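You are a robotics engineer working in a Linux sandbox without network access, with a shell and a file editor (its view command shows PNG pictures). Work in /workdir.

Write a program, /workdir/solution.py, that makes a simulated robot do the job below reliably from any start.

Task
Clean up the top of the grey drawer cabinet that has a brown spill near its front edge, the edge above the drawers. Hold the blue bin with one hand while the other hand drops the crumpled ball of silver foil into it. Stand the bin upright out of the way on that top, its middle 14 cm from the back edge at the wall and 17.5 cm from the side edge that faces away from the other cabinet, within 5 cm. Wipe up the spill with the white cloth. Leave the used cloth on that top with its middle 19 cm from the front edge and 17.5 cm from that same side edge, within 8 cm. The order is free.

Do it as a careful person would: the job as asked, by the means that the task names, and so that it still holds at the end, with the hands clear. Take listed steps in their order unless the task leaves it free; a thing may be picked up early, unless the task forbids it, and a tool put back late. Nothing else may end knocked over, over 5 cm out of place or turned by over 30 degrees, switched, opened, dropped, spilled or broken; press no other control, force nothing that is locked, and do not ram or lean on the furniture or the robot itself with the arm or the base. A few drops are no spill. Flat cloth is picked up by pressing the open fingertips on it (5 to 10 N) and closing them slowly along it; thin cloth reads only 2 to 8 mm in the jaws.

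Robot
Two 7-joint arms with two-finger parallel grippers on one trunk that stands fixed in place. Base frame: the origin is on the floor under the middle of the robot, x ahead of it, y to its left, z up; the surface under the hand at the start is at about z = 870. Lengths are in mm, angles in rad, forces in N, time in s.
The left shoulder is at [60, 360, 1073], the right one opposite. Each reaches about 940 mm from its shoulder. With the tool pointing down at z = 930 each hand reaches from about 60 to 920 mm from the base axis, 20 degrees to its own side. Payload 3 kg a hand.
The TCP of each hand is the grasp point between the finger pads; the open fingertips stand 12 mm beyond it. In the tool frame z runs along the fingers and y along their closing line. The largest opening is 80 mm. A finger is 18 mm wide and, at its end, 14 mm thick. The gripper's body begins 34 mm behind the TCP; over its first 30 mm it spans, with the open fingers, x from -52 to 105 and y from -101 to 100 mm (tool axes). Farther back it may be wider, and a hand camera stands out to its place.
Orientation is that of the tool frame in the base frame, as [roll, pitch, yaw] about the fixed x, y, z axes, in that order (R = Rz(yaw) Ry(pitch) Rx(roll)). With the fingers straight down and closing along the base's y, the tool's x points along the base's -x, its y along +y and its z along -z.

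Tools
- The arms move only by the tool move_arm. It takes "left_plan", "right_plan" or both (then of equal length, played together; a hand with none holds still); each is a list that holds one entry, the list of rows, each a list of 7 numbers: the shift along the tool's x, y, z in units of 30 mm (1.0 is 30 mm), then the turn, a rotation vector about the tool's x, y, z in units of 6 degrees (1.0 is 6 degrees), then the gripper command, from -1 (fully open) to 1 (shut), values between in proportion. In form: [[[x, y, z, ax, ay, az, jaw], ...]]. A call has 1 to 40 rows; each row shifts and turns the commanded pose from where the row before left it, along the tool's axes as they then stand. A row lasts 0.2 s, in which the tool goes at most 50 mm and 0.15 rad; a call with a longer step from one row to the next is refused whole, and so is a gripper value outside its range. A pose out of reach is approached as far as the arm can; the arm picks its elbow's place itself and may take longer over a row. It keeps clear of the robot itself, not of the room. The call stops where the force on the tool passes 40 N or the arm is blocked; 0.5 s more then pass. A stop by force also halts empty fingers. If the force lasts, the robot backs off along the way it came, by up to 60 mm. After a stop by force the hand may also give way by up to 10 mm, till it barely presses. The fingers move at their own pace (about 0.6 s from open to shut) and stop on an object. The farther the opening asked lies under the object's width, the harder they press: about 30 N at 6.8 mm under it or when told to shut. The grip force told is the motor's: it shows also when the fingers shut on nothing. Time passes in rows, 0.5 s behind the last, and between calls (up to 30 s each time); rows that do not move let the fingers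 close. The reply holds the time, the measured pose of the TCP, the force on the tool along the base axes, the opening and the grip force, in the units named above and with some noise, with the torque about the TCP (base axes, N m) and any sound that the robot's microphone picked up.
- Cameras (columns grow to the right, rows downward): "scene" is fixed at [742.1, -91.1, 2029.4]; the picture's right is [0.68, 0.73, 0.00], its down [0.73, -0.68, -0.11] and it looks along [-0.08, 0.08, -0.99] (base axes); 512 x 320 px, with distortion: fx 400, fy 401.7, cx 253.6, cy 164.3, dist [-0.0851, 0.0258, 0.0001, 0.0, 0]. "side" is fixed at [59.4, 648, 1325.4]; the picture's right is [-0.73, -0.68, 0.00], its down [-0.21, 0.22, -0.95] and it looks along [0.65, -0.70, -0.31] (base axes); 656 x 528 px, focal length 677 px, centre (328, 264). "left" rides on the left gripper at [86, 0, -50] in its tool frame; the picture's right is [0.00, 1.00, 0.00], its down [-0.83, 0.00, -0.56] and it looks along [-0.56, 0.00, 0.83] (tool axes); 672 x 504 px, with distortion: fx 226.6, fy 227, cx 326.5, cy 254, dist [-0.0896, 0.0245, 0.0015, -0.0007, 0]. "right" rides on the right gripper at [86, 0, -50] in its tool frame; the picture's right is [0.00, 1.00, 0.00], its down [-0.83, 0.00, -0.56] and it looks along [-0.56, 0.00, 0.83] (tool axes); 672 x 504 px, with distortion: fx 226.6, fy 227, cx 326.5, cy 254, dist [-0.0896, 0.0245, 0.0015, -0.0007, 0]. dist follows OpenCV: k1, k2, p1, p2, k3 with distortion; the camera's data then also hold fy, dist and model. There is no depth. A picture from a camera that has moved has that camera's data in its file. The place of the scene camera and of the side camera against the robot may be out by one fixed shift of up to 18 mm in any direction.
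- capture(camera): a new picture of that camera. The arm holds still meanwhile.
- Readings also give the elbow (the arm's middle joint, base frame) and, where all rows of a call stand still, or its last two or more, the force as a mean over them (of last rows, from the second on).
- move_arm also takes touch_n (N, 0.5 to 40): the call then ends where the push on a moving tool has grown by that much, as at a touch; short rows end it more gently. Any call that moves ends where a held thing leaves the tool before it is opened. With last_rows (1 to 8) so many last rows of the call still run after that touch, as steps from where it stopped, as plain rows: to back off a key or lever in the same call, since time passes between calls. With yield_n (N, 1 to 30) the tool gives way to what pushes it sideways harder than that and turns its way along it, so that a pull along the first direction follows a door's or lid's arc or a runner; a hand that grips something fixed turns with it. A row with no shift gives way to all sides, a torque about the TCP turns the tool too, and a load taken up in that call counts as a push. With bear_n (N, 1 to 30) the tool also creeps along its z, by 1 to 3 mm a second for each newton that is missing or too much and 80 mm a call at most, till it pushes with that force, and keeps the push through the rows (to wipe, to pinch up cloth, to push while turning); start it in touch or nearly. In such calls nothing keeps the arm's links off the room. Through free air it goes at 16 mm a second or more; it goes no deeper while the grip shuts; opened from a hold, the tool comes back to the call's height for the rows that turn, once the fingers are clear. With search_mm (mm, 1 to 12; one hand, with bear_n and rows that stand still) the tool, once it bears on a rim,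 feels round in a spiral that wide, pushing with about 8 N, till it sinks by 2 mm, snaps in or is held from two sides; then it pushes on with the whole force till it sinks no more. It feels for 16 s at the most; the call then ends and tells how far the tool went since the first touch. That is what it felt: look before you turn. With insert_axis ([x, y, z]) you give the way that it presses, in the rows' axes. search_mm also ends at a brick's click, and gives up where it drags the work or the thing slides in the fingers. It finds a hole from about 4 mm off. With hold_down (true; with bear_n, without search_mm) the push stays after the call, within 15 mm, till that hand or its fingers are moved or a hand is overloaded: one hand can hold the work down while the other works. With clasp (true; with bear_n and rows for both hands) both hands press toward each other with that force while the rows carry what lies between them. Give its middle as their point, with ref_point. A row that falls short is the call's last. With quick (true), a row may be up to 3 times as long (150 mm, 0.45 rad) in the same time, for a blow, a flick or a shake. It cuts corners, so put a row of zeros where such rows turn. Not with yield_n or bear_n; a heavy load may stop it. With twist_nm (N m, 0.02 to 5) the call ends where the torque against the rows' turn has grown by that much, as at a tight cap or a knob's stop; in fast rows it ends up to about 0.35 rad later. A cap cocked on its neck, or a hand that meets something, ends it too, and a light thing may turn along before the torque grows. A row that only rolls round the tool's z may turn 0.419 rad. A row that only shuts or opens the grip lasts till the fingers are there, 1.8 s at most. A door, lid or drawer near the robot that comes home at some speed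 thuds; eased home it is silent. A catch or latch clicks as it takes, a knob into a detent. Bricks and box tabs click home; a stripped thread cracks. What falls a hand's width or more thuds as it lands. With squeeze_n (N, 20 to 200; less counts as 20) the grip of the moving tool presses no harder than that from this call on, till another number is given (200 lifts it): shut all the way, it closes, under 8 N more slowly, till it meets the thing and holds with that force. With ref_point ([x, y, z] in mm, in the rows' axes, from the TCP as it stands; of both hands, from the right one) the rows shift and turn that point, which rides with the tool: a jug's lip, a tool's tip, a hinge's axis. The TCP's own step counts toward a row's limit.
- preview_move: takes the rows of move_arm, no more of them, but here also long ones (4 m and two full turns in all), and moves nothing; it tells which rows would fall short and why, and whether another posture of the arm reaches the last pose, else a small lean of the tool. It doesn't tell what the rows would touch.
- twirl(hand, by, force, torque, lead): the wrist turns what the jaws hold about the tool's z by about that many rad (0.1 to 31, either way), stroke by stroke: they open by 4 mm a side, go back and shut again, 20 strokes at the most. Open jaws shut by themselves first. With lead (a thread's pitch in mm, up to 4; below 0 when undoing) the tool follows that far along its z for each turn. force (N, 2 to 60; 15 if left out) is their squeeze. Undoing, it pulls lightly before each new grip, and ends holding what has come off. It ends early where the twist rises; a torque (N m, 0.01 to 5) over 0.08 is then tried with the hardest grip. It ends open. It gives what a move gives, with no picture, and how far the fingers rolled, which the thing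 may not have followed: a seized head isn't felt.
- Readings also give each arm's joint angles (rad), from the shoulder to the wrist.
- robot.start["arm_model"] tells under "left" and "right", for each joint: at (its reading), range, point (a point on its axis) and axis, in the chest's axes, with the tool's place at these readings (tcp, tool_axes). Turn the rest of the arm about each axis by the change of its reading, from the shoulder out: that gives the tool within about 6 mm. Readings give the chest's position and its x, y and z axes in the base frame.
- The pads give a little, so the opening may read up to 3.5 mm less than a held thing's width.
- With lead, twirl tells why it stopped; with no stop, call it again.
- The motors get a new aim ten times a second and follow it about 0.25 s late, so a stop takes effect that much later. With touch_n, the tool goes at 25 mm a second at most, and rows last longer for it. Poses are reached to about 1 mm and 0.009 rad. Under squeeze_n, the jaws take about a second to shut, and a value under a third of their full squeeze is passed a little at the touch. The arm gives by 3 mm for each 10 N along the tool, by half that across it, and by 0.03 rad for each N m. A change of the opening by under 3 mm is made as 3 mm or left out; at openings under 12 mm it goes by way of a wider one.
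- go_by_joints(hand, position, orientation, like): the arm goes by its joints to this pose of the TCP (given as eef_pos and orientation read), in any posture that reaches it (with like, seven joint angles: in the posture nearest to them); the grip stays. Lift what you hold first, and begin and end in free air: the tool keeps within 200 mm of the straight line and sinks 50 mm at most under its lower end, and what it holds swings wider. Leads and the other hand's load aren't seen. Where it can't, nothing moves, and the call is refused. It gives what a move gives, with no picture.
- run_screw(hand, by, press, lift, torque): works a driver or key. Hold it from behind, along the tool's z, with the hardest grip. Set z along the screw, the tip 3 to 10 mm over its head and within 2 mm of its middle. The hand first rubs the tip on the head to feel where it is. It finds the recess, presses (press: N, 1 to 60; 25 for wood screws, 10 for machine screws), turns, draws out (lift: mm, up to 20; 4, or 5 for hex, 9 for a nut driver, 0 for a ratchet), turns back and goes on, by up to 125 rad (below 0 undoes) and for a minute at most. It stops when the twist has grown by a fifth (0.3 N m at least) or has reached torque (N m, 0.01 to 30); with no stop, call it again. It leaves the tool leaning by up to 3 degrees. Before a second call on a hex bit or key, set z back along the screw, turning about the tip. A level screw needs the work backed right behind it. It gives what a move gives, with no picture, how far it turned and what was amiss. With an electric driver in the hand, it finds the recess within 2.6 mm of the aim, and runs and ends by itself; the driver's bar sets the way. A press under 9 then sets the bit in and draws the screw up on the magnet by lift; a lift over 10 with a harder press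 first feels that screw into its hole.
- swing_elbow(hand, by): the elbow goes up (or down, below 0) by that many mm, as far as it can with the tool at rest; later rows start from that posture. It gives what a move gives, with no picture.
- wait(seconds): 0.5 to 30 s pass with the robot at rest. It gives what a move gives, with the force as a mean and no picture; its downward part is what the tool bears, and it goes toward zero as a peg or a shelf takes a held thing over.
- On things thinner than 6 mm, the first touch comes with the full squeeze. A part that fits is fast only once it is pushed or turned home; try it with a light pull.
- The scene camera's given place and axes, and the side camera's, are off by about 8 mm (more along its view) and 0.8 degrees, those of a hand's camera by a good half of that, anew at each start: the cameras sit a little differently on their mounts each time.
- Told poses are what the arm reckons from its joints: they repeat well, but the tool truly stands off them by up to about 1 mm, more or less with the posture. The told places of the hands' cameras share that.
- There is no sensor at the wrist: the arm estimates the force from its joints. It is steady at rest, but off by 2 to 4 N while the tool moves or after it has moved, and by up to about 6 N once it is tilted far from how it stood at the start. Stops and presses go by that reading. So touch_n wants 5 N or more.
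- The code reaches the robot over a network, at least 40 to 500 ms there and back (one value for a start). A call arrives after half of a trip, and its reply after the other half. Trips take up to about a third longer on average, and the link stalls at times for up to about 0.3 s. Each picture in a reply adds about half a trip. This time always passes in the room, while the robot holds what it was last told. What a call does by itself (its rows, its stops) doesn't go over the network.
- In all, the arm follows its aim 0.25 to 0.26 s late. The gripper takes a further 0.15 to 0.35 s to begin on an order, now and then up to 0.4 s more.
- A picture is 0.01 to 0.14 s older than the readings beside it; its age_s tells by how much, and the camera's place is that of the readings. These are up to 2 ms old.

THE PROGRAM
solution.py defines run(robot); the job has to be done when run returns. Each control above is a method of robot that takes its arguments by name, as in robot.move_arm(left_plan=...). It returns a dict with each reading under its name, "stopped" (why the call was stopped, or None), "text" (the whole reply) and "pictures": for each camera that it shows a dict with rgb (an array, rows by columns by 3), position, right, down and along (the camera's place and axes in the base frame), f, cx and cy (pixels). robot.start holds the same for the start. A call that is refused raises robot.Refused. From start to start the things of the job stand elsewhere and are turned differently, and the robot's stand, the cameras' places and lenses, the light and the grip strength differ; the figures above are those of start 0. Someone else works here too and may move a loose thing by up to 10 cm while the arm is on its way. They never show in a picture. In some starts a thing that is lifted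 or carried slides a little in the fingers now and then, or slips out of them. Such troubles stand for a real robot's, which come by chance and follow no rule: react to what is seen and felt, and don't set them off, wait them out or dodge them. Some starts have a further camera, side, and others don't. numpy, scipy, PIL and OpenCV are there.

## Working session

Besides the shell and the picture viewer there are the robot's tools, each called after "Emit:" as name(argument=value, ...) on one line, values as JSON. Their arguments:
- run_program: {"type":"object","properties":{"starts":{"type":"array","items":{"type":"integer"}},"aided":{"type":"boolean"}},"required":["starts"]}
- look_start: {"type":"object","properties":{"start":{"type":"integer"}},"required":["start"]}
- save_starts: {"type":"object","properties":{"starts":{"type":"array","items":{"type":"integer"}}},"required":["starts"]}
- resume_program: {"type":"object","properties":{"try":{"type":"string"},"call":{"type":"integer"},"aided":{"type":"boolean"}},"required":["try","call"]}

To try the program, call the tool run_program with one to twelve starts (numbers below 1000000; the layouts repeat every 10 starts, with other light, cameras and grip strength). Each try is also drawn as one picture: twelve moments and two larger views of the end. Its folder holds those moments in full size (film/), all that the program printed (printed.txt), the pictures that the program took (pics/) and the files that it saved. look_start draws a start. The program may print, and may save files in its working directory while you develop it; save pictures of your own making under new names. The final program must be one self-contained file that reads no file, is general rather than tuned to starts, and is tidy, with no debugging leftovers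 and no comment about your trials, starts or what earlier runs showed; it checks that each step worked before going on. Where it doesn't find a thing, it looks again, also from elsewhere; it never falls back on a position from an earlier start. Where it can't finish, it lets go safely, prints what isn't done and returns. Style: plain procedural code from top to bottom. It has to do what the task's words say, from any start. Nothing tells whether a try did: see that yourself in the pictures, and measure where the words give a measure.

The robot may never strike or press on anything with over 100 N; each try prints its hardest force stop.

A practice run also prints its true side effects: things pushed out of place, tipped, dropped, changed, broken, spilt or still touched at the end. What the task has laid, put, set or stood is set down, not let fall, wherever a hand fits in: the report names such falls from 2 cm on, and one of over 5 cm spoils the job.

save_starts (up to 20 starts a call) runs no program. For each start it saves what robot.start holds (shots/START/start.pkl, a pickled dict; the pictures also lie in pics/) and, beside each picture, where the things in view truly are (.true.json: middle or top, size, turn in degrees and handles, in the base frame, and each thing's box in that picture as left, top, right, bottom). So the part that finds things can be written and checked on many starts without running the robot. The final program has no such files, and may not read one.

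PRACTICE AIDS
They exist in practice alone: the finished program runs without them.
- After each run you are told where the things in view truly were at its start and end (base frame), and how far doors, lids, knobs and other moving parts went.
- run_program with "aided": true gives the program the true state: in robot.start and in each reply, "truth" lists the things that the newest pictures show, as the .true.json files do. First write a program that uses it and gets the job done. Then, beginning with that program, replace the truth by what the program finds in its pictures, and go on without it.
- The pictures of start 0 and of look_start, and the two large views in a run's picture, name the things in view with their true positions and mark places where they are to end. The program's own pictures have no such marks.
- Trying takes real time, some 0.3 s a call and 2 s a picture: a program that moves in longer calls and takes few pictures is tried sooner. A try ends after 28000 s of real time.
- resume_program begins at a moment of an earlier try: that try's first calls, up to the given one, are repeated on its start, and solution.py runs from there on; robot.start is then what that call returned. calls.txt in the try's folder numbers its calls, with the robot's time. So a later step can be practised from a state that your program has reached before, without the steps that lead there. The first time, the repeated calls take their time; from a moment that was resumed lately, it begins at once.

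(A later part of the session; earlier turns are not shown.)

```bash
cd /workdir; python3 -c "
from PIL import Image, ImageDraw
import pickle
for cam in ('left','right','side'):
    rng=list(range(1,13))
    ims=[Image.fromarray(pickle.load(open(f'shots/{i}/start.pkl','rb'))['pictures'][cam]['rgb']).resize((504,378)) for i in rng]
    W=504;H=378
    M=Image.new('RGB',(W*4,H*3))
    for k,im in enumerate(ims):
        ImageDraw.Draw(im).text((5,5),str(rng[k]),fill=(255,0,0))
        M.paste(im,((k%4)*W,(k//4)*H))
    M.save(f'view/{cam}_a.png')
for i in range(20):
    d=pickle.load(open(f'shots/{i}/start.pkl','rb'))
    print(i,[(c,p['rgb'].shape,p['f'],p['cx'],p['cy']) for c,p in d['pictures'].items() if c!='scene'], d['pictures']['side']['position'], d['pictures']['left']['position']-d['left_eef_pos'],d['pictures']['left']['along'], d['pictures']['right']['position']-d['right_eef_pos'],d['left_orientation'])
"
```

```text
0 [('right', (504, 672, 3), 226.6, 326.5, 254.0), ('left', (504, 672, 3), 226.6, 326.5, 254.0), ('side', (528, 656, 3), 677.2, 328.0, 264.0)] [  59.4  648.  1325.4] [-86.6   0.3  50. ] [ 0.5624 -0.0009 -0.8269] [-86.9  -0.2  50.3] [3.141, 0.0, -3.142]
1 [('right', (504, 672, 3), 226.6, 326.5, 254.0), ('left', (504, 672, 3), 226.6, 326.5, 254.0), ('side', (528, 656, 3), 725.3, 328.0, 264.0)] [1697.3 1175.1 1784.1] [-86.4   0.2  50.1] [ 0.5621 -0.0013 -0.8271] [-86.6   0.3  50.3] [3.141, 0.0, 3.141]
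2 [('right', (504, 672, 3), 226.6, 326.5, 254.0), ('left', (504, 672, 3), 226.6, 326.5, 254.0), ('side', (528, 656, 3), 720.7, 328.0, 264.0)] [  62.4 -647.9 1397.2] [-86.   -0.4  50.2] [ 0.5624  0.0021 -0.8269] [-86.   -0.6  50.4] [-3.142, 0.0, 3.141]
3 [('right', (504, 672, 3), 226.6, 326.5, 254.0), ('left', (504, 672, 3), 226.6, 326.5, 254.0), ('side', (528, 656, 3), 587.0, 328.0, 264.0)] [ 991.2 1003.7 1286.1] [-86.1  -0.3  50.3] [ 5.627e-01 -2.000e-04 -8.266e-01] [-85.9  -0.2  50.3] [-3.141, 0.0, -3.142]
4 [('right', (504, 672, 3), 226.6, 326.5, 254.0), ('left', (504, 672, 3), 226.6, 326.5, 254.0), ('side', (528, 656, 3), 725.3, 328.0, 264.0)] [  65.2 -594.7 1444.8] [-85.6  -0.1  49.6] [ 5.620e-01  4.000e-04 -8.271e-01] [-85.9   0.5  50.4] [3.141, 0.0, -3.142]
5 [('right', (504, 672, 3), 226.6, 326.5, 254.0), ('left', (504, 672, 3), 226.6, 326.5, 254.0), ('side', (528, 656, 3), 612.3, 328.0, 264.0)] [1092.6  826.7 1464.3] [-86.8  -0.4  50. ] [ 0.5633  0.0012 -0.8262] [-86.5  -0.8  50.4] [3.14, 0.0, -3.14]
6 [('right', (504, 672, 3), 226.6, 326.5, 254.0), ('left', (504, 672, 3), 226.6, 326.5, 254.0), ('side', (528, 656, 3), 619.8, 328.0, 264.0)] [ 179.1  875.2 1308.2] [-86.1  -0.1  50.1] [ 5.624e-01 -3.000e-04 -8.269e-01] [-85.9  -0.2  50.4] [-3.141, 0.0, -3.141]
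7 [('right', (504, 672, 3), 226.6, 326.5, 254.0), ('left', (504, 672, 3), 226.6, 326.5, 254.0), ('side', (528, 656, 3), 725.3, 328.0, 264.0)] [1982.9 1115.3 1586.9] [-85.6   0.1  50.3] [ 5.620e-01  7.000e-04 -8.272e-01] [-85.9   0.3  50.3] [3.142, 0.0, -3.14]
8 [('right', (504, 672, 3), 226.6, 326.5, 254.0), ('left', (504, 672, 3), 226.6, 326.5, 254.0), ('side', (528, 656, 3), 725.3, 328.0, 264.0)] [-262.4 1408.6 1668.6] [-86.2  -0.4  50. ] [ 0.5616 -0.0011 -0.8274] [-86.1  -0.5  50.3] [3.14, 0.0, 3.142]
9 [('right', (504, 672, 3), 226.6, 326.5, 254.0), ('left', (504, 672, 3), 226.6, 326.5, 254.0), ('side', (528, 656, 3), 685.7, 328.0, 264.0)] [  59.5 -632.8 1275. ] [-86.3  -0.6  49.8] [ 0.5614  0.0015 -0.8276] [-86.2  -0.7  50.1] [3.141, 0.0, -3.14]
10 [('right', (504, 672, 3), 226.6, 326.5, 254.0), ('left', (504, 672, 3), 226.6, 326.5, 254.0), ('side', (528, 656, 3), 725.3, 328.0, 264.0)] [ -66.6 1420.2 1635.3] [-85.8   0.3  50. ] [ 5.632e-01  8.000e-04 -8.263e-01] [-86.1   0.6  50.2] [-3.141, 0.0, -3.14]
11 [('right', (504, 672, 3), 226.6, 326.5, 254.0), ('left', (504, 672, 3), 226.6, 326.5, 254.0), ('side', (528, 656, 3), 556.8, 328.0, 264.0)] [ 956.6  858.5 1417.4] [-86.2  -0.7  50.1] [ 0.5622  0.0018 -0.827 ] [-85.6  -0.3  50.3] [3.141, 0.0, -3.14]
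12 [('right', (504, 672, 3), 226.6, 326.5, 254.0), ('left', (504, 672, 3), 226.6, 326.5, 254.0), ('side', (528, 656, 3), 725.3, 328.0, 264.0)] [1277.2 1049.2 1612.9] [-86.5  -0.8  49.9] [ 0.5632  0.0013 -0.8263] [-86.   -0.4  50.4] [3.141, 0.0, -3.141]
13 [('right', (504, 672, 3), 226.6, 326.5, 254.0), ('left', (504, 672, 3), 226.6, 326.5, 254.0), ('side', (528, 656, 3), 725.3, 328.0, 264.0)] [ -54.3 -896.4 1286.6] [-86.5  -0.5  50.1] [ 5.613e-01 -4.000e-04 -8.276e-01] [-85.9  -0.2  50.4] [-3.14, 0.0, -3.14]
14 [('right', (504, 672, 3), 226.6, 326.5, 254.0), ('left', (504, 672, 3), 226.6, 326.5, 254.0), ('side', (528, 656, 3), 611.9, 328.0, 264.0)] [1002.9  876.8 1399.5] [-86.    0.3  49.8] [ 0.5628 -0.0009 -0.8266] [-85.8   0.5  50.4] [3.14, 0.002, 3.136]
15 [('right', (504, 672, 3), 226.6, 326.5, 254.0), ('left', (504, 672, 3), 226.6, 326.5, 254.0), ('side', (528, 656, 3), 725.3, 328.0, 264.0)] [1051.4 1246.6 1399.9] [-86.5   0.5  49.7] [ 0.5618  0.0014 -0.8273] [-86.9   0.3  50.5] [3.141, 0.0, -3.14]
16 [('right', (504, 672, 3), 226.6, 326.5, 254.0), ('left', (504, 672, 3), 226.6, 326.5, 254.0), ('side', (528, 656, 3), 573.5, 328.0, 264.0)] [1098.4  957.8 1258.7] [-86.    0.2  50. ] [ 0.562  -0.0009 -0.8272] [-86.7   0.3  50.4] [-3.141, 0.0, -3.142]
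17 [('right', (504, 672, 3), 226.6, 326.5, 254.0), ('left', (504, 672, 3), 226.6, 326.5, 254.0), ('side', (528, 656, 3), 725.3, 328.0, 264.0)] [1942.4 1076.3 1746.6] [-86.3   0.7  49.9] [ 5.627e-01 -5.000e-04 -8.267e-01] [-86.8   0.2  50.3] [3.142, 0.0, -3.142]
18 [('right', (504, 672, 3), 226.6, 326.5, 254.0), ('left', (504, 672, 3), 226.6, 326.5, 254.0), ('side', (528, 656, 3), 579.9, 328.0, 264.0)] [ 157.4  846.4 1397.6] [-87.4  -0.2  49. ] [ 5.627e-01 -7.000e-04 -8.266e-01] [-85.7  -0.1  50.4] [-3.141, 0.0, 3.141]
19 [('right', (504, 672, 3), 226.6, 326.5, 254.0), ('left', (504, 672, 3), 226.6, 326.5, 254.0), ('side', (528, 656, 3), 617.2, 328.0, 264.0)] [ 196.  -735.2 1267.9] [-86.6   0.4  49.9] [ 0.5631  0.001  -0.8265] [-86.8  -0.1  50.4] [3.141, 0.0, 3.141]
```

View /workdir/view/left_a.png

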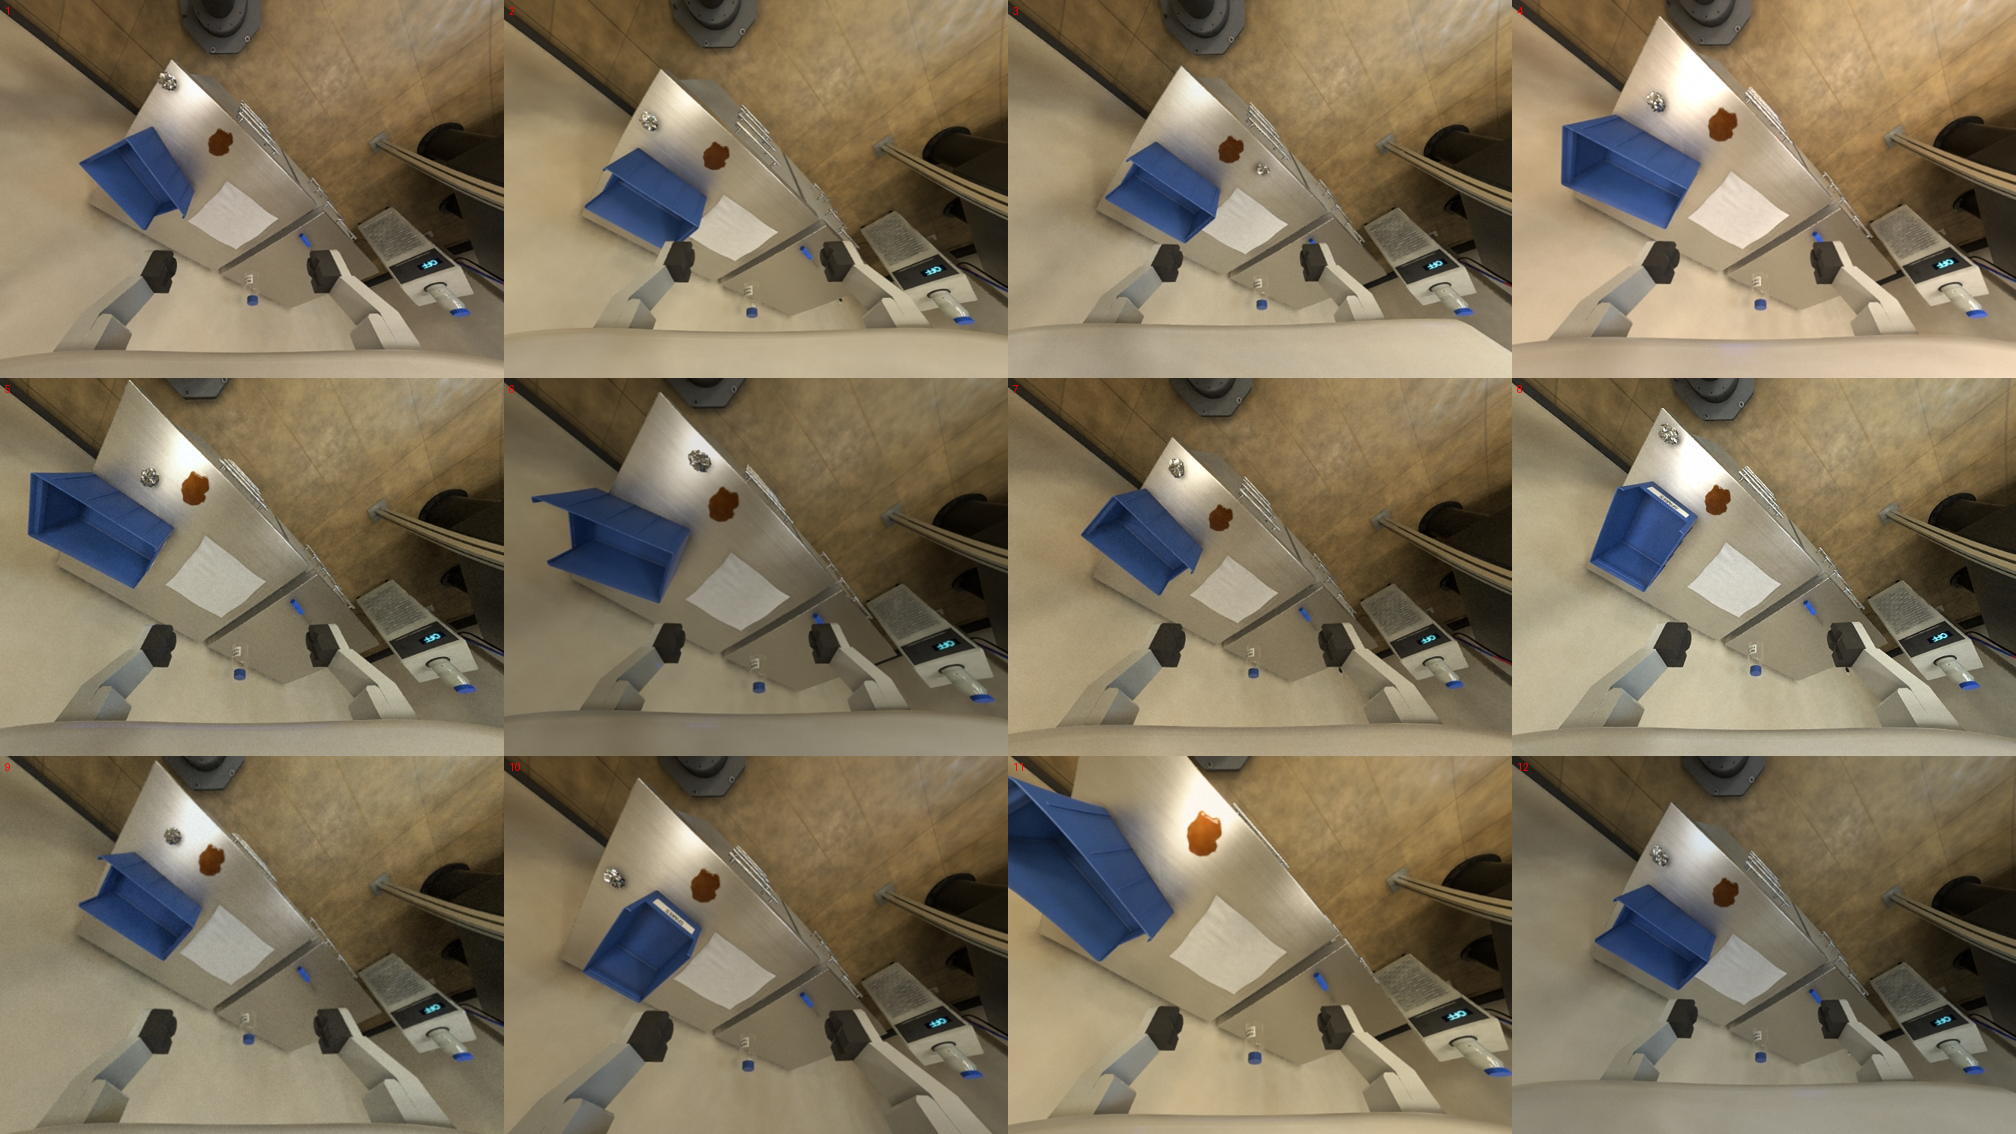

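```bash
cd /workdir; python3 -c "
from PIL import Image
import json
M=Image.new('RGB',(1600,1200))
k=0
for i,c in ((0,'side'),(3,'side'),(6,'side'),(9,'side'),(16,'side'),(18,'side'),(11,'side'),(14,'side'),(5,'side'),(2,'side'),(4,'left'),(10,'left')):
    im=Image.open(f'shots/{i}/pics/000_{c}.png')
    b=[t for t in json.load(open(f'shots/{i}/pics/000_{c}.true.json'))['things'] if t['name']=='parts bin'][0]['box']
    cx,cy=(b[0]+b[2])/2,(b[1]+b[3])/2; r=max(b[2]-b[0],b[3]-b[1])/2+8
    M.paste(im.crop((int(cx-r),int(cy-r),int(cx+r),int(cy+r))).resize((400,400),Image.BICUBIC).point(lambda v:min(255,int(255*(v/255)**0.7))),((k%4)*400,(k//4)*400)); k+=1
M.save('view/bins.png')
"
```

```text
(no output)
```

View /workdir/view/bins.png

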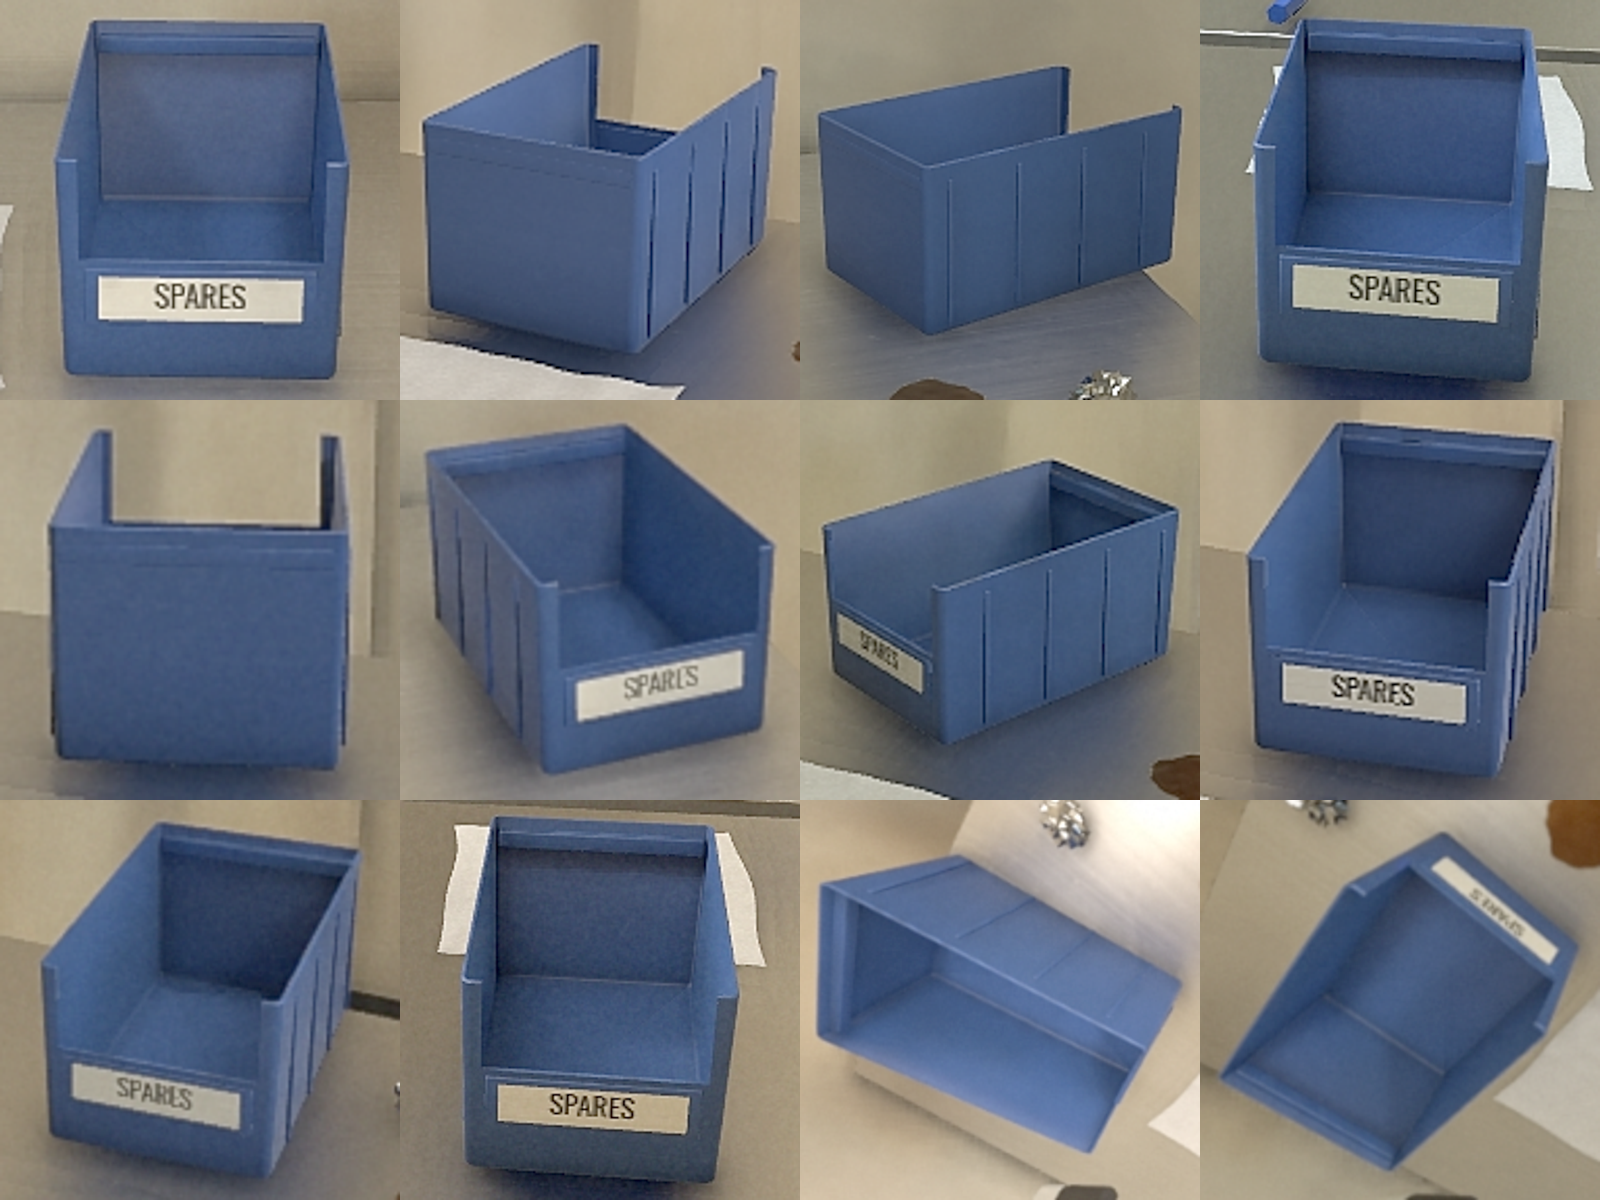

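```bash
mkdir -p /workdir/dev; cd /workdir; cat > dev/base.py <<'EOF'
import numpy as np, time, pickle, os
from scipy.spatial.transform import Rotation as Rot
np.set_printoptions(precision=1, suppress=True, linewidth=160)
S = {}
def rotm(rpy): return Rot.from_euler('xyz', rpy).as_matrix()
def pose(hand):
    r = S['r']; return np.array(r[hand+'_eef_pos'], float), rotm(r[hand+'_orientation'])
def down(xdir_deg, lean_deg=0):
    """tool z down, tool x along heading; lean>0: body leans to tool -x"""
    a = np.radians(xdir_deg)
    x = np.array([np.cos(a), np.sin(a), 0]); z = np.array([0,0,-1.]); y = np.cross(z, x)
    return np.column_stack([x,y,z]) @ Rot.from_rotvec([0, np.radians(lean_deg), 0]).as_matrix()
def rows_between(p0, R0, p1, R1, jaw, step=40., turn=0.13, n=None):
    rv = Rot.from_matrix(R0.T @ R1).as_rotvec()
    if n is None: n = max(1, int(np.ceil(max(np.linalg.norm(p1-p0)/step, np.linalg.norm(rv)/turn))))
    rows = []; R = R0
    for i in range(n):
        rows.append([*(R.T @ (p1-p0)/n/30), *(np.degrees(rv)/n/6), jaw])
        R = R @ Rot.from_rotvec(rv/n).as_matrix()
    return [[float(v) for v in r] for r in rows]
def show(tag, hand):
    r = S['r']
    print(f"{tag}: t={r['time']:.1f} {hand} p={np.array(r[hand+'_eef_pos'])} o={np.degrees(r[hand+'_orientation'])} F={np.array(r[hand+'_force'])} T={r[hand+'_wrist_torque']} w={r[hand+'_grip_width']} g={r[hand+'_gripper_force']} q={r[hand+'_joint angles']} stop={r['stopped']}")
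def move(hand, p, R=None, jaw=None, step=40., tag='move', **kw):
    p0, R0 = pose(hand)
    if R is None: R = R0
    if jaw is None: jaw = S['jaw'][hand]
    S['jaw'][hand] = jaw
    rows = rows_between(p0, R0, np.array(p, float), R, jaw, step)
    for i in range(0, len(rows), 40):
        S['r'] = S['robot'].move_arm(**{hand+'_plan': [rows[i:i+40]]}, **kw)
    show(tag, hand); return S['r']
def grip(hand, jaw, n=1, **kw):
    S['jaw'][hand] = jaw
    S['r'] = S['robot'].move_arm(**{hand+'_plan': [[[0,0,0,0,0,0,jaw]]*n]}, **kw); show('grip', hand); return S['r']
def preview(hand, p, R):
    p0, R0 = pose(hand)
    rows = rows_between(p0, R0, np.array(p, float), R, S['jaw'][hand], 45, .14)
    return S['robot'].preview_move(**{hand+'_plan': [rows]})
def begin(robot):
    S['robot'] = robot; S['r'] = robot.start
    S['jaw'] = {h: (-1. if robot.start[h+'_grip_width']>70 else 1.) for h in ('left','right')}
def thing(r, name):
    for t in r.get('truth', []):
        if name in t['name']: return t
def hd(deg): return np.array([np.cos(np.radians(deg)), np.sin(np.radians(deg)), 0])
EOF
cat > dev/e1.py <<'EOF'
def run(robot):
    begin(robot)
    print(os.getcwd(), os.listdir('.'), os.path.exists('/workdir/dev/base.py'), dir(robot))
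    st = robot.start
    print(st['truth'])
    b = thing(st, 'bin'); f = thing(st, 'foil')
    c = np.array(b['centre']); 
    # wall on the -v side
    across = hd(b['yaw']); 
    if across @ hd(135) < 0: across = -across
    g = c + across*74; g[2] = 995-18
    xd = np.degrees(np.arctan2(across[1], across[0]))+90
    r = move('left', [450, 300, 1200], down(180))
    print(r['text']); print(r.keys(), r['pictures'].keys())
    move('right', g+[0,0,100], down(xd))
    r = robot.capture(camera='right'); print(r['text'], r.keys())
    move('right', g, step=20)
    r = grip('right', 1., 2); print(r['text'])
    move('right', g+[0,0,30], step=8)
    r = robot.wait(seconds=1); print(r['text'])
    for cam in ('scene','side','right','left'):
        r = robot.capture(camera=cam); print(thing(r,'bin'))
    al = hd(xd+180)
    for lean, xdir, a, bb in ((0, xd+180, 75, 20),(-20, xd+180, 75, 20),(-30, xd+180, 75, 20),(45, xd, 75, 20),(60, xd, 75, 20)):
        p = c + al*a - across*bb; p[2] = 1060
        r = preview('left', p, down(xdir, lean)); print(lean, xdir, r['text'], {k:v for k,v in r.items() if k not in ('text','pictures')})
EOF
cat dev/base.py dev/e1.py > solution.py
```

```text
(no output)
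```

Emit:
run_program(starts=[2], aided=true)

```text
start 2: the program ran to its end; ended at 14 s after 16 calls; force stops 0; side effects: parts bin is still touched; picture: runs/002_start2/film.png
truly, at the start (base frame, mm): parts bin middle [665.0, -71.0, 932.0], turned -45.0 degrees; foil wad middle [471.0, -47.0, 883.0], turned -140.0 degrees; tool cabinet worktop top [783.0, 8.0, 870.0], turned -135.0 degrees; white lint-free cloth middle [858.0, 120.0, 871.0], its own corners [[684.0, 110.0, 873.0], [860.0, -50.0, 871.0], [1024.0, 128.0, 871.0], [847.0, 288.0, 871.0]], 100% lying open
truly, at the end (base frame, mm): parts bin middle [662.0, -70.0, 961.0], turned -45.0 degrees; foil wad middle [471.0, -47.0, 883.0], turned -140.0 degrees; tool cabinet worktop top [783.0, 8.0, 870.0], turned -135.0 degrees; white lint-free cloth middle [858.0, 120.0, 871.0], its own corners [[684.0, 110.0, 873.0], [860.0, -50.0, 871.0], [1024.0, 128.0, 871.0], [847.0, 288.0, 871.0]], 100% lying open; top tool cabinet drawer middle [737.0, 55.0, 744.0], slid to 0.0 (shut 0.0, open 445.0); second tool cabinet drawer middle [737.0, 55.0, 609.0], slid to 0.0 (shut 0.0, open 445.0)
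truly, parts that move: top tool cabinet drawer slides from 0 (shut) to 445 (open) mm: 0 at the start, 0 to 0 on the way, 0 at the end; second tool cabinet drawer slides from 0 (shut) to 445 (open) mm: 0 at the start, 0 to 0 on the way, 0 at the end
0], 'yaw': -140.0, 'tilt': 15, 'foot_top_z': [862.0, 904.0]}, {'name': 'tool cabinet worktop', 'top': [783.0, 8.0, 870.0], 'size': [592.0, 560.0], 'yaw': -135.0}, {'name': 'white lint-free cloth', 'centre': [858.0, 120.0, 871.0], 'corners': [[1024.0, 128.0, 871.0], [847.0, 288.0, 871.0], [684.0, 110.0, 873.0], [860.0, -50.0, 871.0]], 'top_z': 873.0, 'own_corners': [[684.0, 110.0, 873.0], [860.0, -50.0, 871.0], [1024.0, 128.0, 871.0], [847.0, 288.0, 871.0]], 'lies_open': 1.0}, {'name': 'top tool cabinet drawer', 'centre': [737.0, 55.0, 744.0], 'handles': [[573.0, 219.0, 761.0]], 'moves': 'slides', 'axis': [-0.71, 0.71, 0.0], 'now': 0.0, 'shut_open': [0.0, 445.0]}, {'name': 'second tool cabinet drawer', 'centre': [737.0, 55.0, 609.0], 'handles': [[573.0, 219.0, 625.0]], 'moves': 'slides', 'axis': [-0.71, 0.71, 0.0], 'now': 0.0, 'shut_open': [0.0, 445.0]}]}
60 225.0 left hand would fall short: row 10, 11 (row 10: the arm is stretched; short by 37.0 mm and 0.105 rad; no clear posture reaches the last pose from here; it does with the tool turned by [-0.192, -0.192, 0.454] rad about the base axes) {'stopped': None, 'left hand would fall short': 'row 10, 11 (row 10: the arm is stretched; short by 37.0 mm and 0.105 rad; no clear posture reaches the last pose from here; it does with the tool turned by [-0.192, -0.192, 0.454] rad about the base axes)', 'truth': [{'name': 'parts bin', 'centre': [662.0, -70.0, 961.0], 'size': [150.0, 235.0, 125.0], 'yaw': -45.0, 'tilt': 2, 'foot_top_z': [896.0, 1026.0], 'handles': [[582.0, -151.0, 963.0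]]}, {'name': 'foil wad', 'centre': [471.0, -47.0, 883.0], 'size': [46.0, 38.0, 28.0], 'yaw': -140.0, 'tilt': 15, 'foot_top_z': [862.0, 904.0]}, {'name': 'tool cabinet worktop', 'top': [783.0, 8.0, 870.0], 'size': [592.0, 560.0], 'yaw': -135.0}, {'name': 'white lint-free cloth', 'centre': [858.0, 120.0, 871.0], 'corners': [[1024.0, 128.0, 871.0], [847.0, 288.0, 871.0], [684.0, 110.0, 873.0], [860.0, -50.0, 871.0]], 'top_z': 873.0, 'own_corners': [[684.0, 110.0, 873.0], [860.0, -50.0, 871.0], [1024.0, 128.0, 871.0], [847.0, 288.0, 871.0]], 'lies_open': 1.0}, {'name': 'top tool cabinet drawer', 'centre': [737.0, 55.0, 744.0], 'handles': [[573.0, 219.0, 761.0]], 'moves': 'slides', 'axis': [-0.71, 0.71, 0.0], 'now': 0.0, 'shut_open': [0.0, 445.0]}, {'name': 'second tool cabinet drawer', 'centre': [737.0, 55.0, 609.0], 'handles': [[573.0, 219.0, 625.0]], 'moves': 'slides', 'axis': [-0.71, 0.71, 0.0], 'now': 0.0, 'shut_open': [0.0, 445.0]}]}
```

```bash
cd /workdir; ls -R runs/002_start2 | head -60; cat runs/002_start2/calls.txt; sed -e "s/'truth.*//" runs/002_start2/printed.txt | cut -c1-420 | grep -v -E '^(left|right)_|^chest'
```

```text
runs/002_start2:
calls.txt
film
film.png
pics
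printed.txt
solution.py

runs/002_start2/film:
00_0s.png
01_0s.png
02_6s.png
03_6s.png
04_6s.png
05_11s.png
06_11s.png
07_11s.png
08_11s.png
09_11s.png
10_14s.png
11_14s.png

runs/002_start2/pics:
000_left.json
000_left.png
000_right.json
000_right.png
000_scene.json
000_scene.png
000_side.json
000_side.png
003_right.json
003_right.png
010_scene.json
010_scene.png
011_side.json
011_side.png
012_right.json
012_right.png
013_left.json
013_left.png
1 1.3 s move_arm
2 4.0 s move_arm
3 4.2 s capture
4 6.2 s move_arm
5 7.9 s move_arm
6 9.5 s move_arm
7 11.2 s wait
8 11.4 s capture
9 11.8 s capture
10 12.1 s capture
11 12.4 s capture
12 12.7 s preview_move
13 12.9 s preview_move
14 13.1 s preview_move
15 13.3 s preview_move
16 13.5 s preview_move
/workdir/runs/002_start2 ['.link', 'solution.py', 'printed.txt', 'pics'] True ['Refused', '__class__', '__delattr__', '__dict__', '__dir__', '__doc__', '__eq__', '__firstlineno__', '__format__', '__ge__', '__getattr__', '__getattribute__', '__getstate__', '__gt__', '__hash__', '__init__', '__init_subclass__', '__le__', '__lt__', '__module__', '__ne__', '__new__', '__reduce__', '__reduce_ex__', '__repr__', '__setattr_
[{'name': 'parts bin', 'centre': [665.0, -71.0, 932.0], 'size': [150.0, 235.0, 125.0], 'yaw': -45.0, 'tilt': 0, 'foot_top_z': [870.0, 995.0], 'handles': [[584.0, -152.0, 935.0]]}, {'name': 'foil wad', 'centre': [471.0, -47.0, 883.0], 'size': [46.0, 38.0, 28.0], 'yaw': -140.0, 'tilt': 15, 'foot_top_z': [862.0, 904.0]}, {'name': 'tool cabinet worktop', 'top': [783.0, 8.0, 870.0], 'size': [592.0, 560.0], 'yaw': -135.0},
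move: t=1.3 left p=[ 449.8  300.1 1199.6] o=[-179.8    0.   179.9] F=[ 1.2 -0.9  0.6] T=[0.26, 0.03, -0.07] w=79.9 g=0.0 q=[0.145, -0.522, 0.003, 2.257, 0.005, 1.405, 0.147] stop=None
time: 1.3
left joints allow a turn about the tool's z of: [4.887, -2.967]
dict_keys(['stopped', 'text', 'time', 'left_eef_pos', 'left_orientation', 'left_force', 'left_wrist_torque', 'left_grip_width', 'left_gripper_force', 'left_joint angles', 'left_elbow', 'right_eef_pos', 'right_orientation', 'right_force', 'right_wrist_torque', 'right_grip_width', 'right_gripper_force', 'right_joint angles', 'right_elbow', "left joints allow a turn about the tool's z of", 'chest position', 'chest axes'
move: t=4.0 right p=[ 612.5  -18.2 1078.2] o=[-179.9   -0.1 -135. ] F=[-0.6  0.2  0.8] T=[0.01, -0.01, -0.12] w=79.9 g=0.0 q=[0.305, 0.321, 0.286, 1.635, -0.098, 1.203, -0.171] stop=None
taken dict_keys(['stopped', 'text', 'taken', 
move: t=6.2 right p=[612.3 -18.  976. ] o=[-180.     0.  -135.1] F=[-0.2  0.5  1. ] T=[-0.06, -0.02, 0.04] w=79.9 g=0.1 q=[0.312, 0.412, 0.272, 1.773, -0.131, 0.974, -0.147] stop=None
grip: t=7.9 right p=[612.5 -18.  976.3] o=[-179.3    0.  -135.1] F=[0.2 0.  1.6] T=[-0.42, -0.31, -0.01] w=3.1 g=34.3 q=[0.318, 0.408, 0.269, 1.777, -0.143, 0.972, -0.138] stop=None
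time: 7.9
right joints allow a turn about the tool's z of: [2.269, -3.84]
move: t=9.5 right p=[ 612.5  -18.8 1006.7] o=[ 179.8   -0.2 -135.1] F=[-0.7 -0.5 -2.3] T=[0.16, 0.11, -0.04] w=3.1 g=33.9 q=[0.307, 0.377, 0.279, 1.74, -0.115, 1.044, -0.159] stop=None
time: 11.2
{'name': 'parts bin', 'centre': [662.0, -70.0, 961.0], 'size': [150.0, 235.0, 125.0], 'yaw': -45.0, 'tilt': 2, 'foot_top_z': [896.0, 1026.0], 'handles': [[582.0, -151.0, 963.0]]}
{'name': 'parts bin', 'centre': [662.0, -70.0, 961.0], 'size': [150.0, 235.0, 125.0], 'yaw': -45.0, 'tilt': 2, 'foot_top_z': [896.0, 1026.0], 'handles': [[582.0, -151.0, 963.0]]}
{'name': 'parts bin', 'centre': [662.0, -70.0, 961.0], 'size': [150.0, 235.0, 125.0], 'yaw': -45.0, 'tilt': 2, 'foot_top_z': [896.0, 1026.0], 'handles': [[582.0, -151.0, 963.0]]}
{'name': 'parts bin', 'centre': [662.0, -70.0, 961.0], 'size': [150.0, 235.0, 125.0], 'yaw': -45.0, 'tilt': 2, 'foot_top_z': [896.0, 1026.0], 'handles': [[582.0, -151.0, 963.0]]}
0 405.0 left hand would fall short: row 12, 13, 14, 15, 16 (row 12: the arm would meet the other arm; short by 21.0 mm and 0.105 rad; no clear posture reaches the last pose from here) {'stopped': None, 'left hand would fall short': 'row 12, 13, 14, 15, 16 (row 12: the arm would meet the other arm; short by 21.0 mm and 0.105 rad; no clear posture reaches the last pose from here)', 
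-20 405.0 left hand would fall short: row 15, 16, 17 (row 15: joint 1 at its end (1 is at the shoulder); short by 9.0 mm and 0.052 rad; no clear posture reaches the last pose from here; it does with the tool turned by [-0.349, -0.349, 0.175] rad about the base axes) {'stopped': None, 'left hand would fall short': 'row 15, 16, 17 (row 15: joint 1 at its end (1 is at the shoulder); short by 9.0 mm and 0.052 rad; no cle
-30 405.0 left hand would fall short: row 18 (row 18: the arm is stretched; short by 25.0 mm and 0.14 rad; no clear posture reaches the last pose from here; it does with the tool turned by [-0.314, -0.314, 0.262] rad about the base axes) {'stopped': None, 'left hand would fall short': 'row 18 (row 18: the arm is stretched; short by 25.0 mm and 0.14 rad; no clear posture reaches the last pose from here; it does with t
45 225.0 left hand would fall short: row 8, 9, 10, 11 (row 8: the arm would meet the other arm; short by 7.0 mm and 0.017 rad; no clear posture reaches the last pose from here; it does with the tool turned by [-0.262, -0.262, 0.367] rad about the base axes) {'stopped': None, 'left hand would fall short': 'row 8, 9, 10, 11 (row 8: the arm would meet the other arm; short by 7.0 mm and 0.017 rad; no clear posture reache
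60 225.0 left hand would fall short: row 10, 11 (row 10: the arm is stretched; short by 37.0 mm and 0.105 rad; no clear posture reaches the last pose from here; it does with the tool turned by [-0.192, -0.192, 0.454] rad about the base axes) {'stopped': None, 'left hand would fall short': 'row 10, 11 (row 10: the arm is stretched; short by 37.0 mm and 0.105 rad; no clear posture reaches the last pose from here; it do
```

View /workdir/runs/002_start2/film.png

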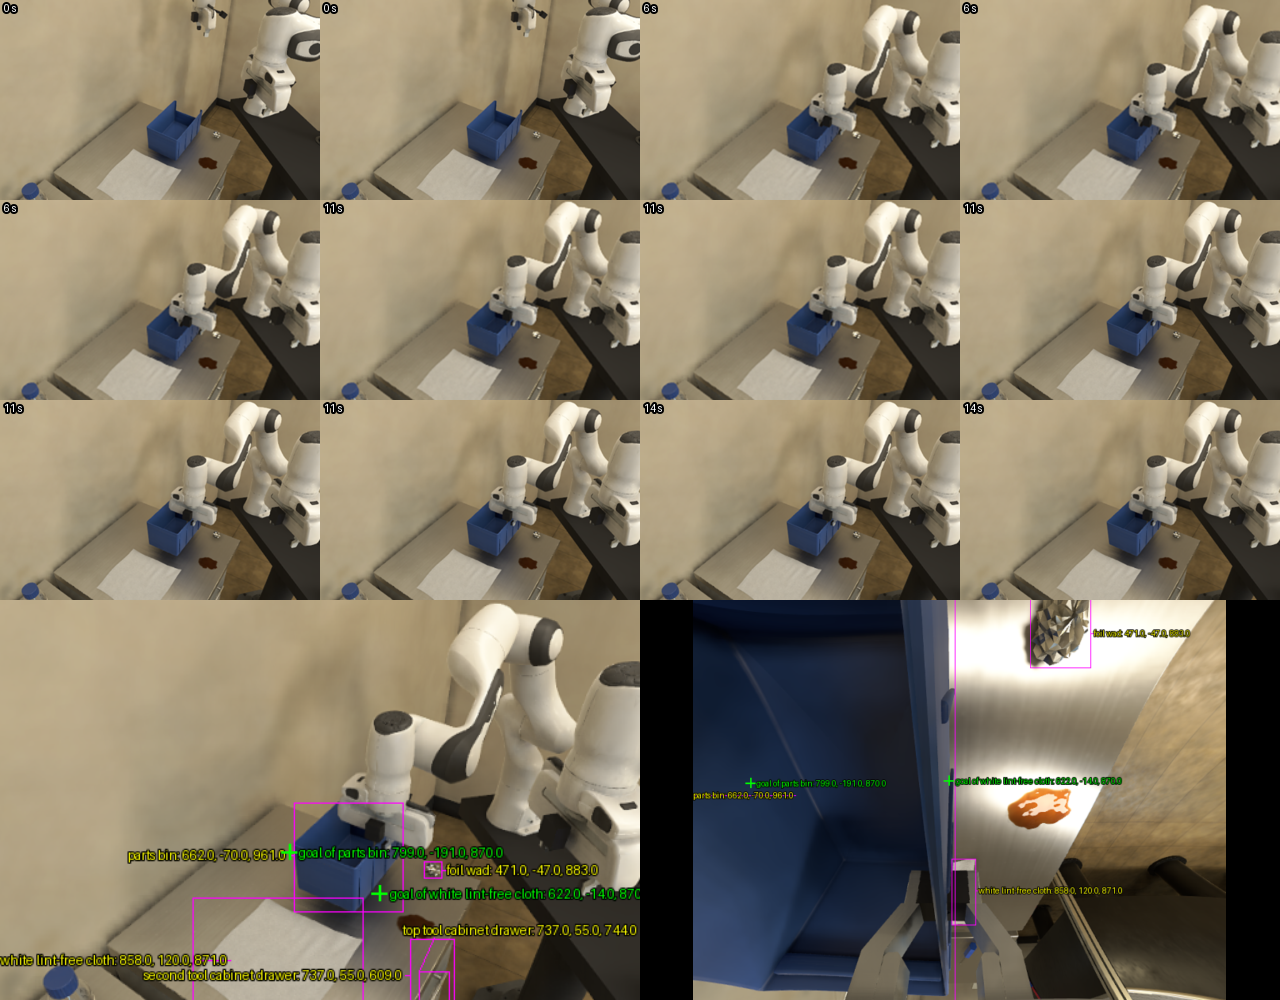

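```bash
cd /workdir; cat > dev/e2.py <<'EOF'
def run(robot):
    begin(robot)
    st = robot.start
    b = thing(st, 'bin'); f = thing(st, 'foil'); T = np.array(thing(st,'worktop')['top'])
    U, V = hd(45), hd(-45)
    c = np.array(b['centre'])
    across = hd(b['yaw'])
    if across @ hd(165) < 0: across = -across
    g = c + across*74; g[2] = 995-18
    xd = np.degrees(np.arctan2(across[1], across[0]))+90
    move('left', [500, 300, 1200], down(110))
    move('right', g+[0,0,100], down(xd))
    move('right', g, step=20)
    grip('right', 1., 2)
    move('right', g+[0,0,35], step=8)
    for h, cu, cv in ((270, -150, -30), (250, -150, -30), (285,-150,-30)):
        m = T + U*cu + V*cv; m[2] = 1012
        al = hd(h+180); far = hd(h+90)
        move('right', m - far*74, down(h), step=15)
        for lean in (0, -15, -25, -35):
          for dh in (0, -20, 20):
            out = []
            for a, bb, z in ((60, 0, 1050), (75, 0, 1050),(75, 25, 1050), (90, 0, 1050), (75, 0, 1020), (75, 0, 1090)):
                p = m + al*a + far*bb; p[2] = z
                r = preview('left', p, down(h+180+dh, lean))
                t = r['text']
                out.append('ok' if 'fall short' not in t else ('meet' if 'other arm' in t else 'str' if 'stretched' in t else t[t.find(':',30):][:30])+'/'+t.split('short by ')[1].split(' ')[0])
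            print('RES', h, lean, dh, out)
    print(r['text'])
EOF
cat dev/base.py dev/e2.py > solution.py
```

```text
(no output)
```

Emit:
run_program(starts=[7], aided=true)

```text
start 7: the program ran to its end; ended at 27 s after 224 calls; force stops 0; side effects: parts bin is still touched; picture: runs/003_start7/film.png
truly, at the start (base frame, mm): parts bin middle [646.0, -52.0, 932.0], turned 125.0 degrees; foil wad middle [469.0, 39.0, 883.0], turned -171.0 degrees; tool cabinet worktop top [819.0, 44.0, 870.0], turned -135.0 degrees; white lint-free cloth middle [893.0, 156.0, 871.0], its own corners [[719.0, 146.0, 873.0], [896.0, -14.0, 871.0], [1059.0, 164.0, 871.0], [882.0, 324.0, 871.0]], 100% lying open
truly, at the end (base frame, mm): parts bin middle [689.0, -43.0, 965.0], turned -166.0 degrees; foil wad middle [469.0, 39.0, 883.0], turned -171.0 degrees; tool cabinet worktop top [819.0, 44.0, 870.0], turned -135.0 degrees; white lint-free cloth middle [893.0, 156.0, 871.0], its own corners [[719.0, 146.0, 873.0], [896.0, -14.0, 871.0], [1059.0, 164.0, 871.0], [882.0, 324.0, 871.0]], 100% lying open; top tool cabinet drawer middle [772.0, 91.0, 744.0], slid to 0.0 (shut 0.0, open 445.0)
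truly, parts that move: top tool cabinet drawer slides from 0 (shut) to 445 (open) mm: 0 at the start, 0 to 0 on the way, 0 at the end; second tool cabinet drawer slides from 0 (shut) to 445 (open) mm: 0 at the start, 0 to 0 on the way, 0 at the end
et/32.0']
RES 270 -15 0 ['ok', 'ok', 'ok', 'ok', 'ok', 'ok']
RES 270 -15 -20 ['ok', 'ok', 'ok', 'ok', 'ok', 'ok']
RES 270 -15 20 ['ok', 'ok', 'ok', 'ok', 'ok', 'ok']
RES 270 -25 0 ['ok', 'ok', 'ok', 'ok', 'ok', 'ok']
RES 270 -25 -20 ['ok', 'ok', 'ok', 'ok', 'ok', 'ok']
RES 270 -25 20 ['ok', 'ok', 'ok', 'ok', 'ok', 'ok']
RES 270 -35 0 ['ok', 'ok', 'ok', 'ok', 'ok', 'ok']
RES 270 -35 -20 ['ok', 'ok', 'ok', 'ok', 'ok', 'ok']
RES 270 -35 20 ['ok', 'ok', 'ok', 'ok', 'ok', 'ok']
move: t=17.4 right p=[ 621.7  -15.4 1012.3] o=[ 179.7    0.4 -109.1] F=[-0.7 -1.2 -3.7] T=[0.33, 0.1, 0.08] w=3.0 g=32.0 q=[0.255, 0.405, 0.339, 1.695, -0.141, 1.065, -0.602] stop=None
RES 250 0 0 ['meet/39.0', 'meet/32.0', 'meet/10.0', 'meet/21.0', 'meet/33.0', ': joint 1 at its end (1 is at /28.0']
RES 250 0 -20 ['meet/39.0', 'meet/32.0', 'meet/10.0', 'meet/21.0', 'meet/33.0', ': joint 1 at its end (1 is at /30.0']
RES 250 0 20 ['meet/8.0', 'meet/32.0', 'meet/11.0', 'meet/21.0', 'meet/33.0', ': joint 1 at its end (1 is at /30.0']
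RES 250 -15 0 ['ok', 'ok', ': joint 1 at its end (1 is at /17.0', 'ok', 'ok', 'ok']
RES 250 -15 -20 [': joint 1 at its end (1 is at /16.0', ': joint 1 at its end (1 is at /11.0', 'meet/43.0', 'meet/9.0', ': joint 1 at its end (1 is at /4.0', 'meet/10.0']
RES 250 -15 20 ['ok', 'ok', 'ok', 'ok', 'ok', 'ok']
RES 250 -25 0 ['ok', 'ok', 'ok', 'ok', 'ok', 'ok']
RES 250 -25 -20 ['ok', 'ok', 'ok', 'ok', 'ok', 'ok']
RES 250 -25 20 ['ok', 'ok', 'ok', 'ok', 'ok', 'ok']
RES 250 -35 0 ['ok', 'ok', 'ok', 'ok', 'ok', 'ok']
RES 250 -35 -20 ['ok', 'ok', 'str/10.0', 'ok', 'ok', 'ok']
RES 250 -35 20 ['ok', 'ok', 'ok', 'ok', 'ok', 'ok']
move: t=23.2 right p=[ 620.   -60.6 1012.3] o=[-180.    -0.7  -75.8] F=[-0.5 -1.1 -5.4] T=[-0.02, 0.19, 0.12] w=3.0 g=31.5 q=[0.133, 0.34, 0.401, 1.798, -0.166, 1.038, -1.22] stop=None
RES 285 0 0 ['ok', 'ok', 'ok', 'ok', 'ok', 'ok']
RES 285 0 -20 ['ok', 'ok', 'ok', 'ok', 'ok', 'ok']
RES 285 0 20 ['meet/41.0', 'meet/10.0', 'meet/18.0', 'ok', 'ok', 'meet/21.0']
RES 285 -15 0 ['ok', 'ok', 'ok', 'ok', 'ok', 'ok']
RES 285 -15 -20 ['ok', 'ok', 'ok', 'ok', 'ok', 'ok']
RES 285 -15 20 ['ok', 'ok', 'ok', 'ok', 'ok', 'meet/8.0']
RES 285 -25 0 ['ok', 'ok', 'ok', 'ok', 'ok', 'ok']
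RES 285 -25 -20 ['ok', 'ok', 'ok', 'ok', 'ok', 'ok']
RES 285 -25 20 ['ok', 'ok', 'ok', 'ok', 'ok', 'ok']
RES 285 -35 0 ['ok', 'ok', 'ok', 'ok', 'ok', 'ok']
RES 285 -35 -20 ['ok', 'ok', 'ok', 'ok', 'ok', 'ok']
RES 285 -35 20 ['ok', 'ok', 'ok', 'ok', 'ok', 'ok']
every row is in reach
```

```bash
cd /workdir; cat > dev/e3.py <<'EOF'
def cap(*cams):
    for c in cams: r = S['robot'].capture(camera=c)
    return r
def run(robot):
    begin(robot)
    st = robot.start
    b = thing(st, 'bin'); f = thing(st, 'foil'); T = np.array(thing(st,'worktop')['top']); cl = thing(st,'cloth')
    U, V, Z = hd(45), hd(-45), np.array([0,0,1.])
    c = np.array(b['centre']); fp = np.array(f['centre'])
    move('right', [450,-330,1250], down(225))
    move('left', fp+Z*160, down(135)); cap('left')
    move('left', fp+Z*30, step=25)
    move('left', fp+Z*4, step=8)
    print(grip('left', 1., 1, squeeze_n=20)['text'])
    move('left', fp+Z*100, step=20); cap('left')
    move('left', T+U*110-V*170+Z*180, down(100))
    across = hd(b['yaw'])
    if across @ hd(165) < 0: across = -across
    g = c + across*74; g[2] = 995-18
    xd = np.degrees(np.arctan2(across[1], across[0]))+90
    move('right', g+[0,0,100], down(xd))
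    move('right', g, step=20)
    grip('right', 1., 1)
    move('right', g+[0,0,30], step=8)
    h=275
    m = T - U*150 - V*30; m[2] = 1007
    al = hd(h+180); far = hd(h+90)
    move('right', m - far*74, down(h), step=15)
    p = m + al*70 + far*5; p[2] = 1025+25
    move('left', p+al*80+Z*40, down(h+180,-25))
    move('left', p, step=15); cap('scene','side','left','right')
    print(grip('left', -0.6, 1)['text'])
    move('left', p+al*80+Z*40); print(cap('left','right')['truth'])
    move('left', T+U*110-V*250+Z*250, down(135), jaw=-1)
    goal = T - U*130 + V*150; goal[2] = 1007
    move('right', goal-V*74, down(225), step=15)
    r = move('right', goal-V*74-Z*40, step=4, touch_n=6); print(r['text'])
    grip('right', -1., 1)
    move('right', goal-V*74+Z*100, step=20)
    move('right', [450,-330,1250], down(225))
    q = np.array(cl['centre']); sh = np.array([60,360,871.]); d = np.linalg.norm(q-sh)
    q = sh + (q-sh)*min(1, 775/d)
    move('left', q+Z*120, down(165)); cap('left')
    move('left', q+Z*22, step=20)
    r = move('left', q, step=4, touch_n=6)
    rows = [[0,0,0,0,0,0,-1.]]*3+[[0,0,0,0,0,0,float(j)] for j in np.linspace(-1,1,16)]+[[0,0,0,0,0,0,1.]]*3
    S['r'] = robot.move_arm(left_plan=[rows], bear_n=7, squeeze_n=200); S['jaw']['left']=1.; print(S['r']['text'])
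    cap('left','scene')
    move('left', pose('left')[0]+Z*60, step=10); print(cap('left','scene','side')['truth'])
EOF
cat dev/base.py dev/e3.py > solution.py
```

```text
(no output)
```

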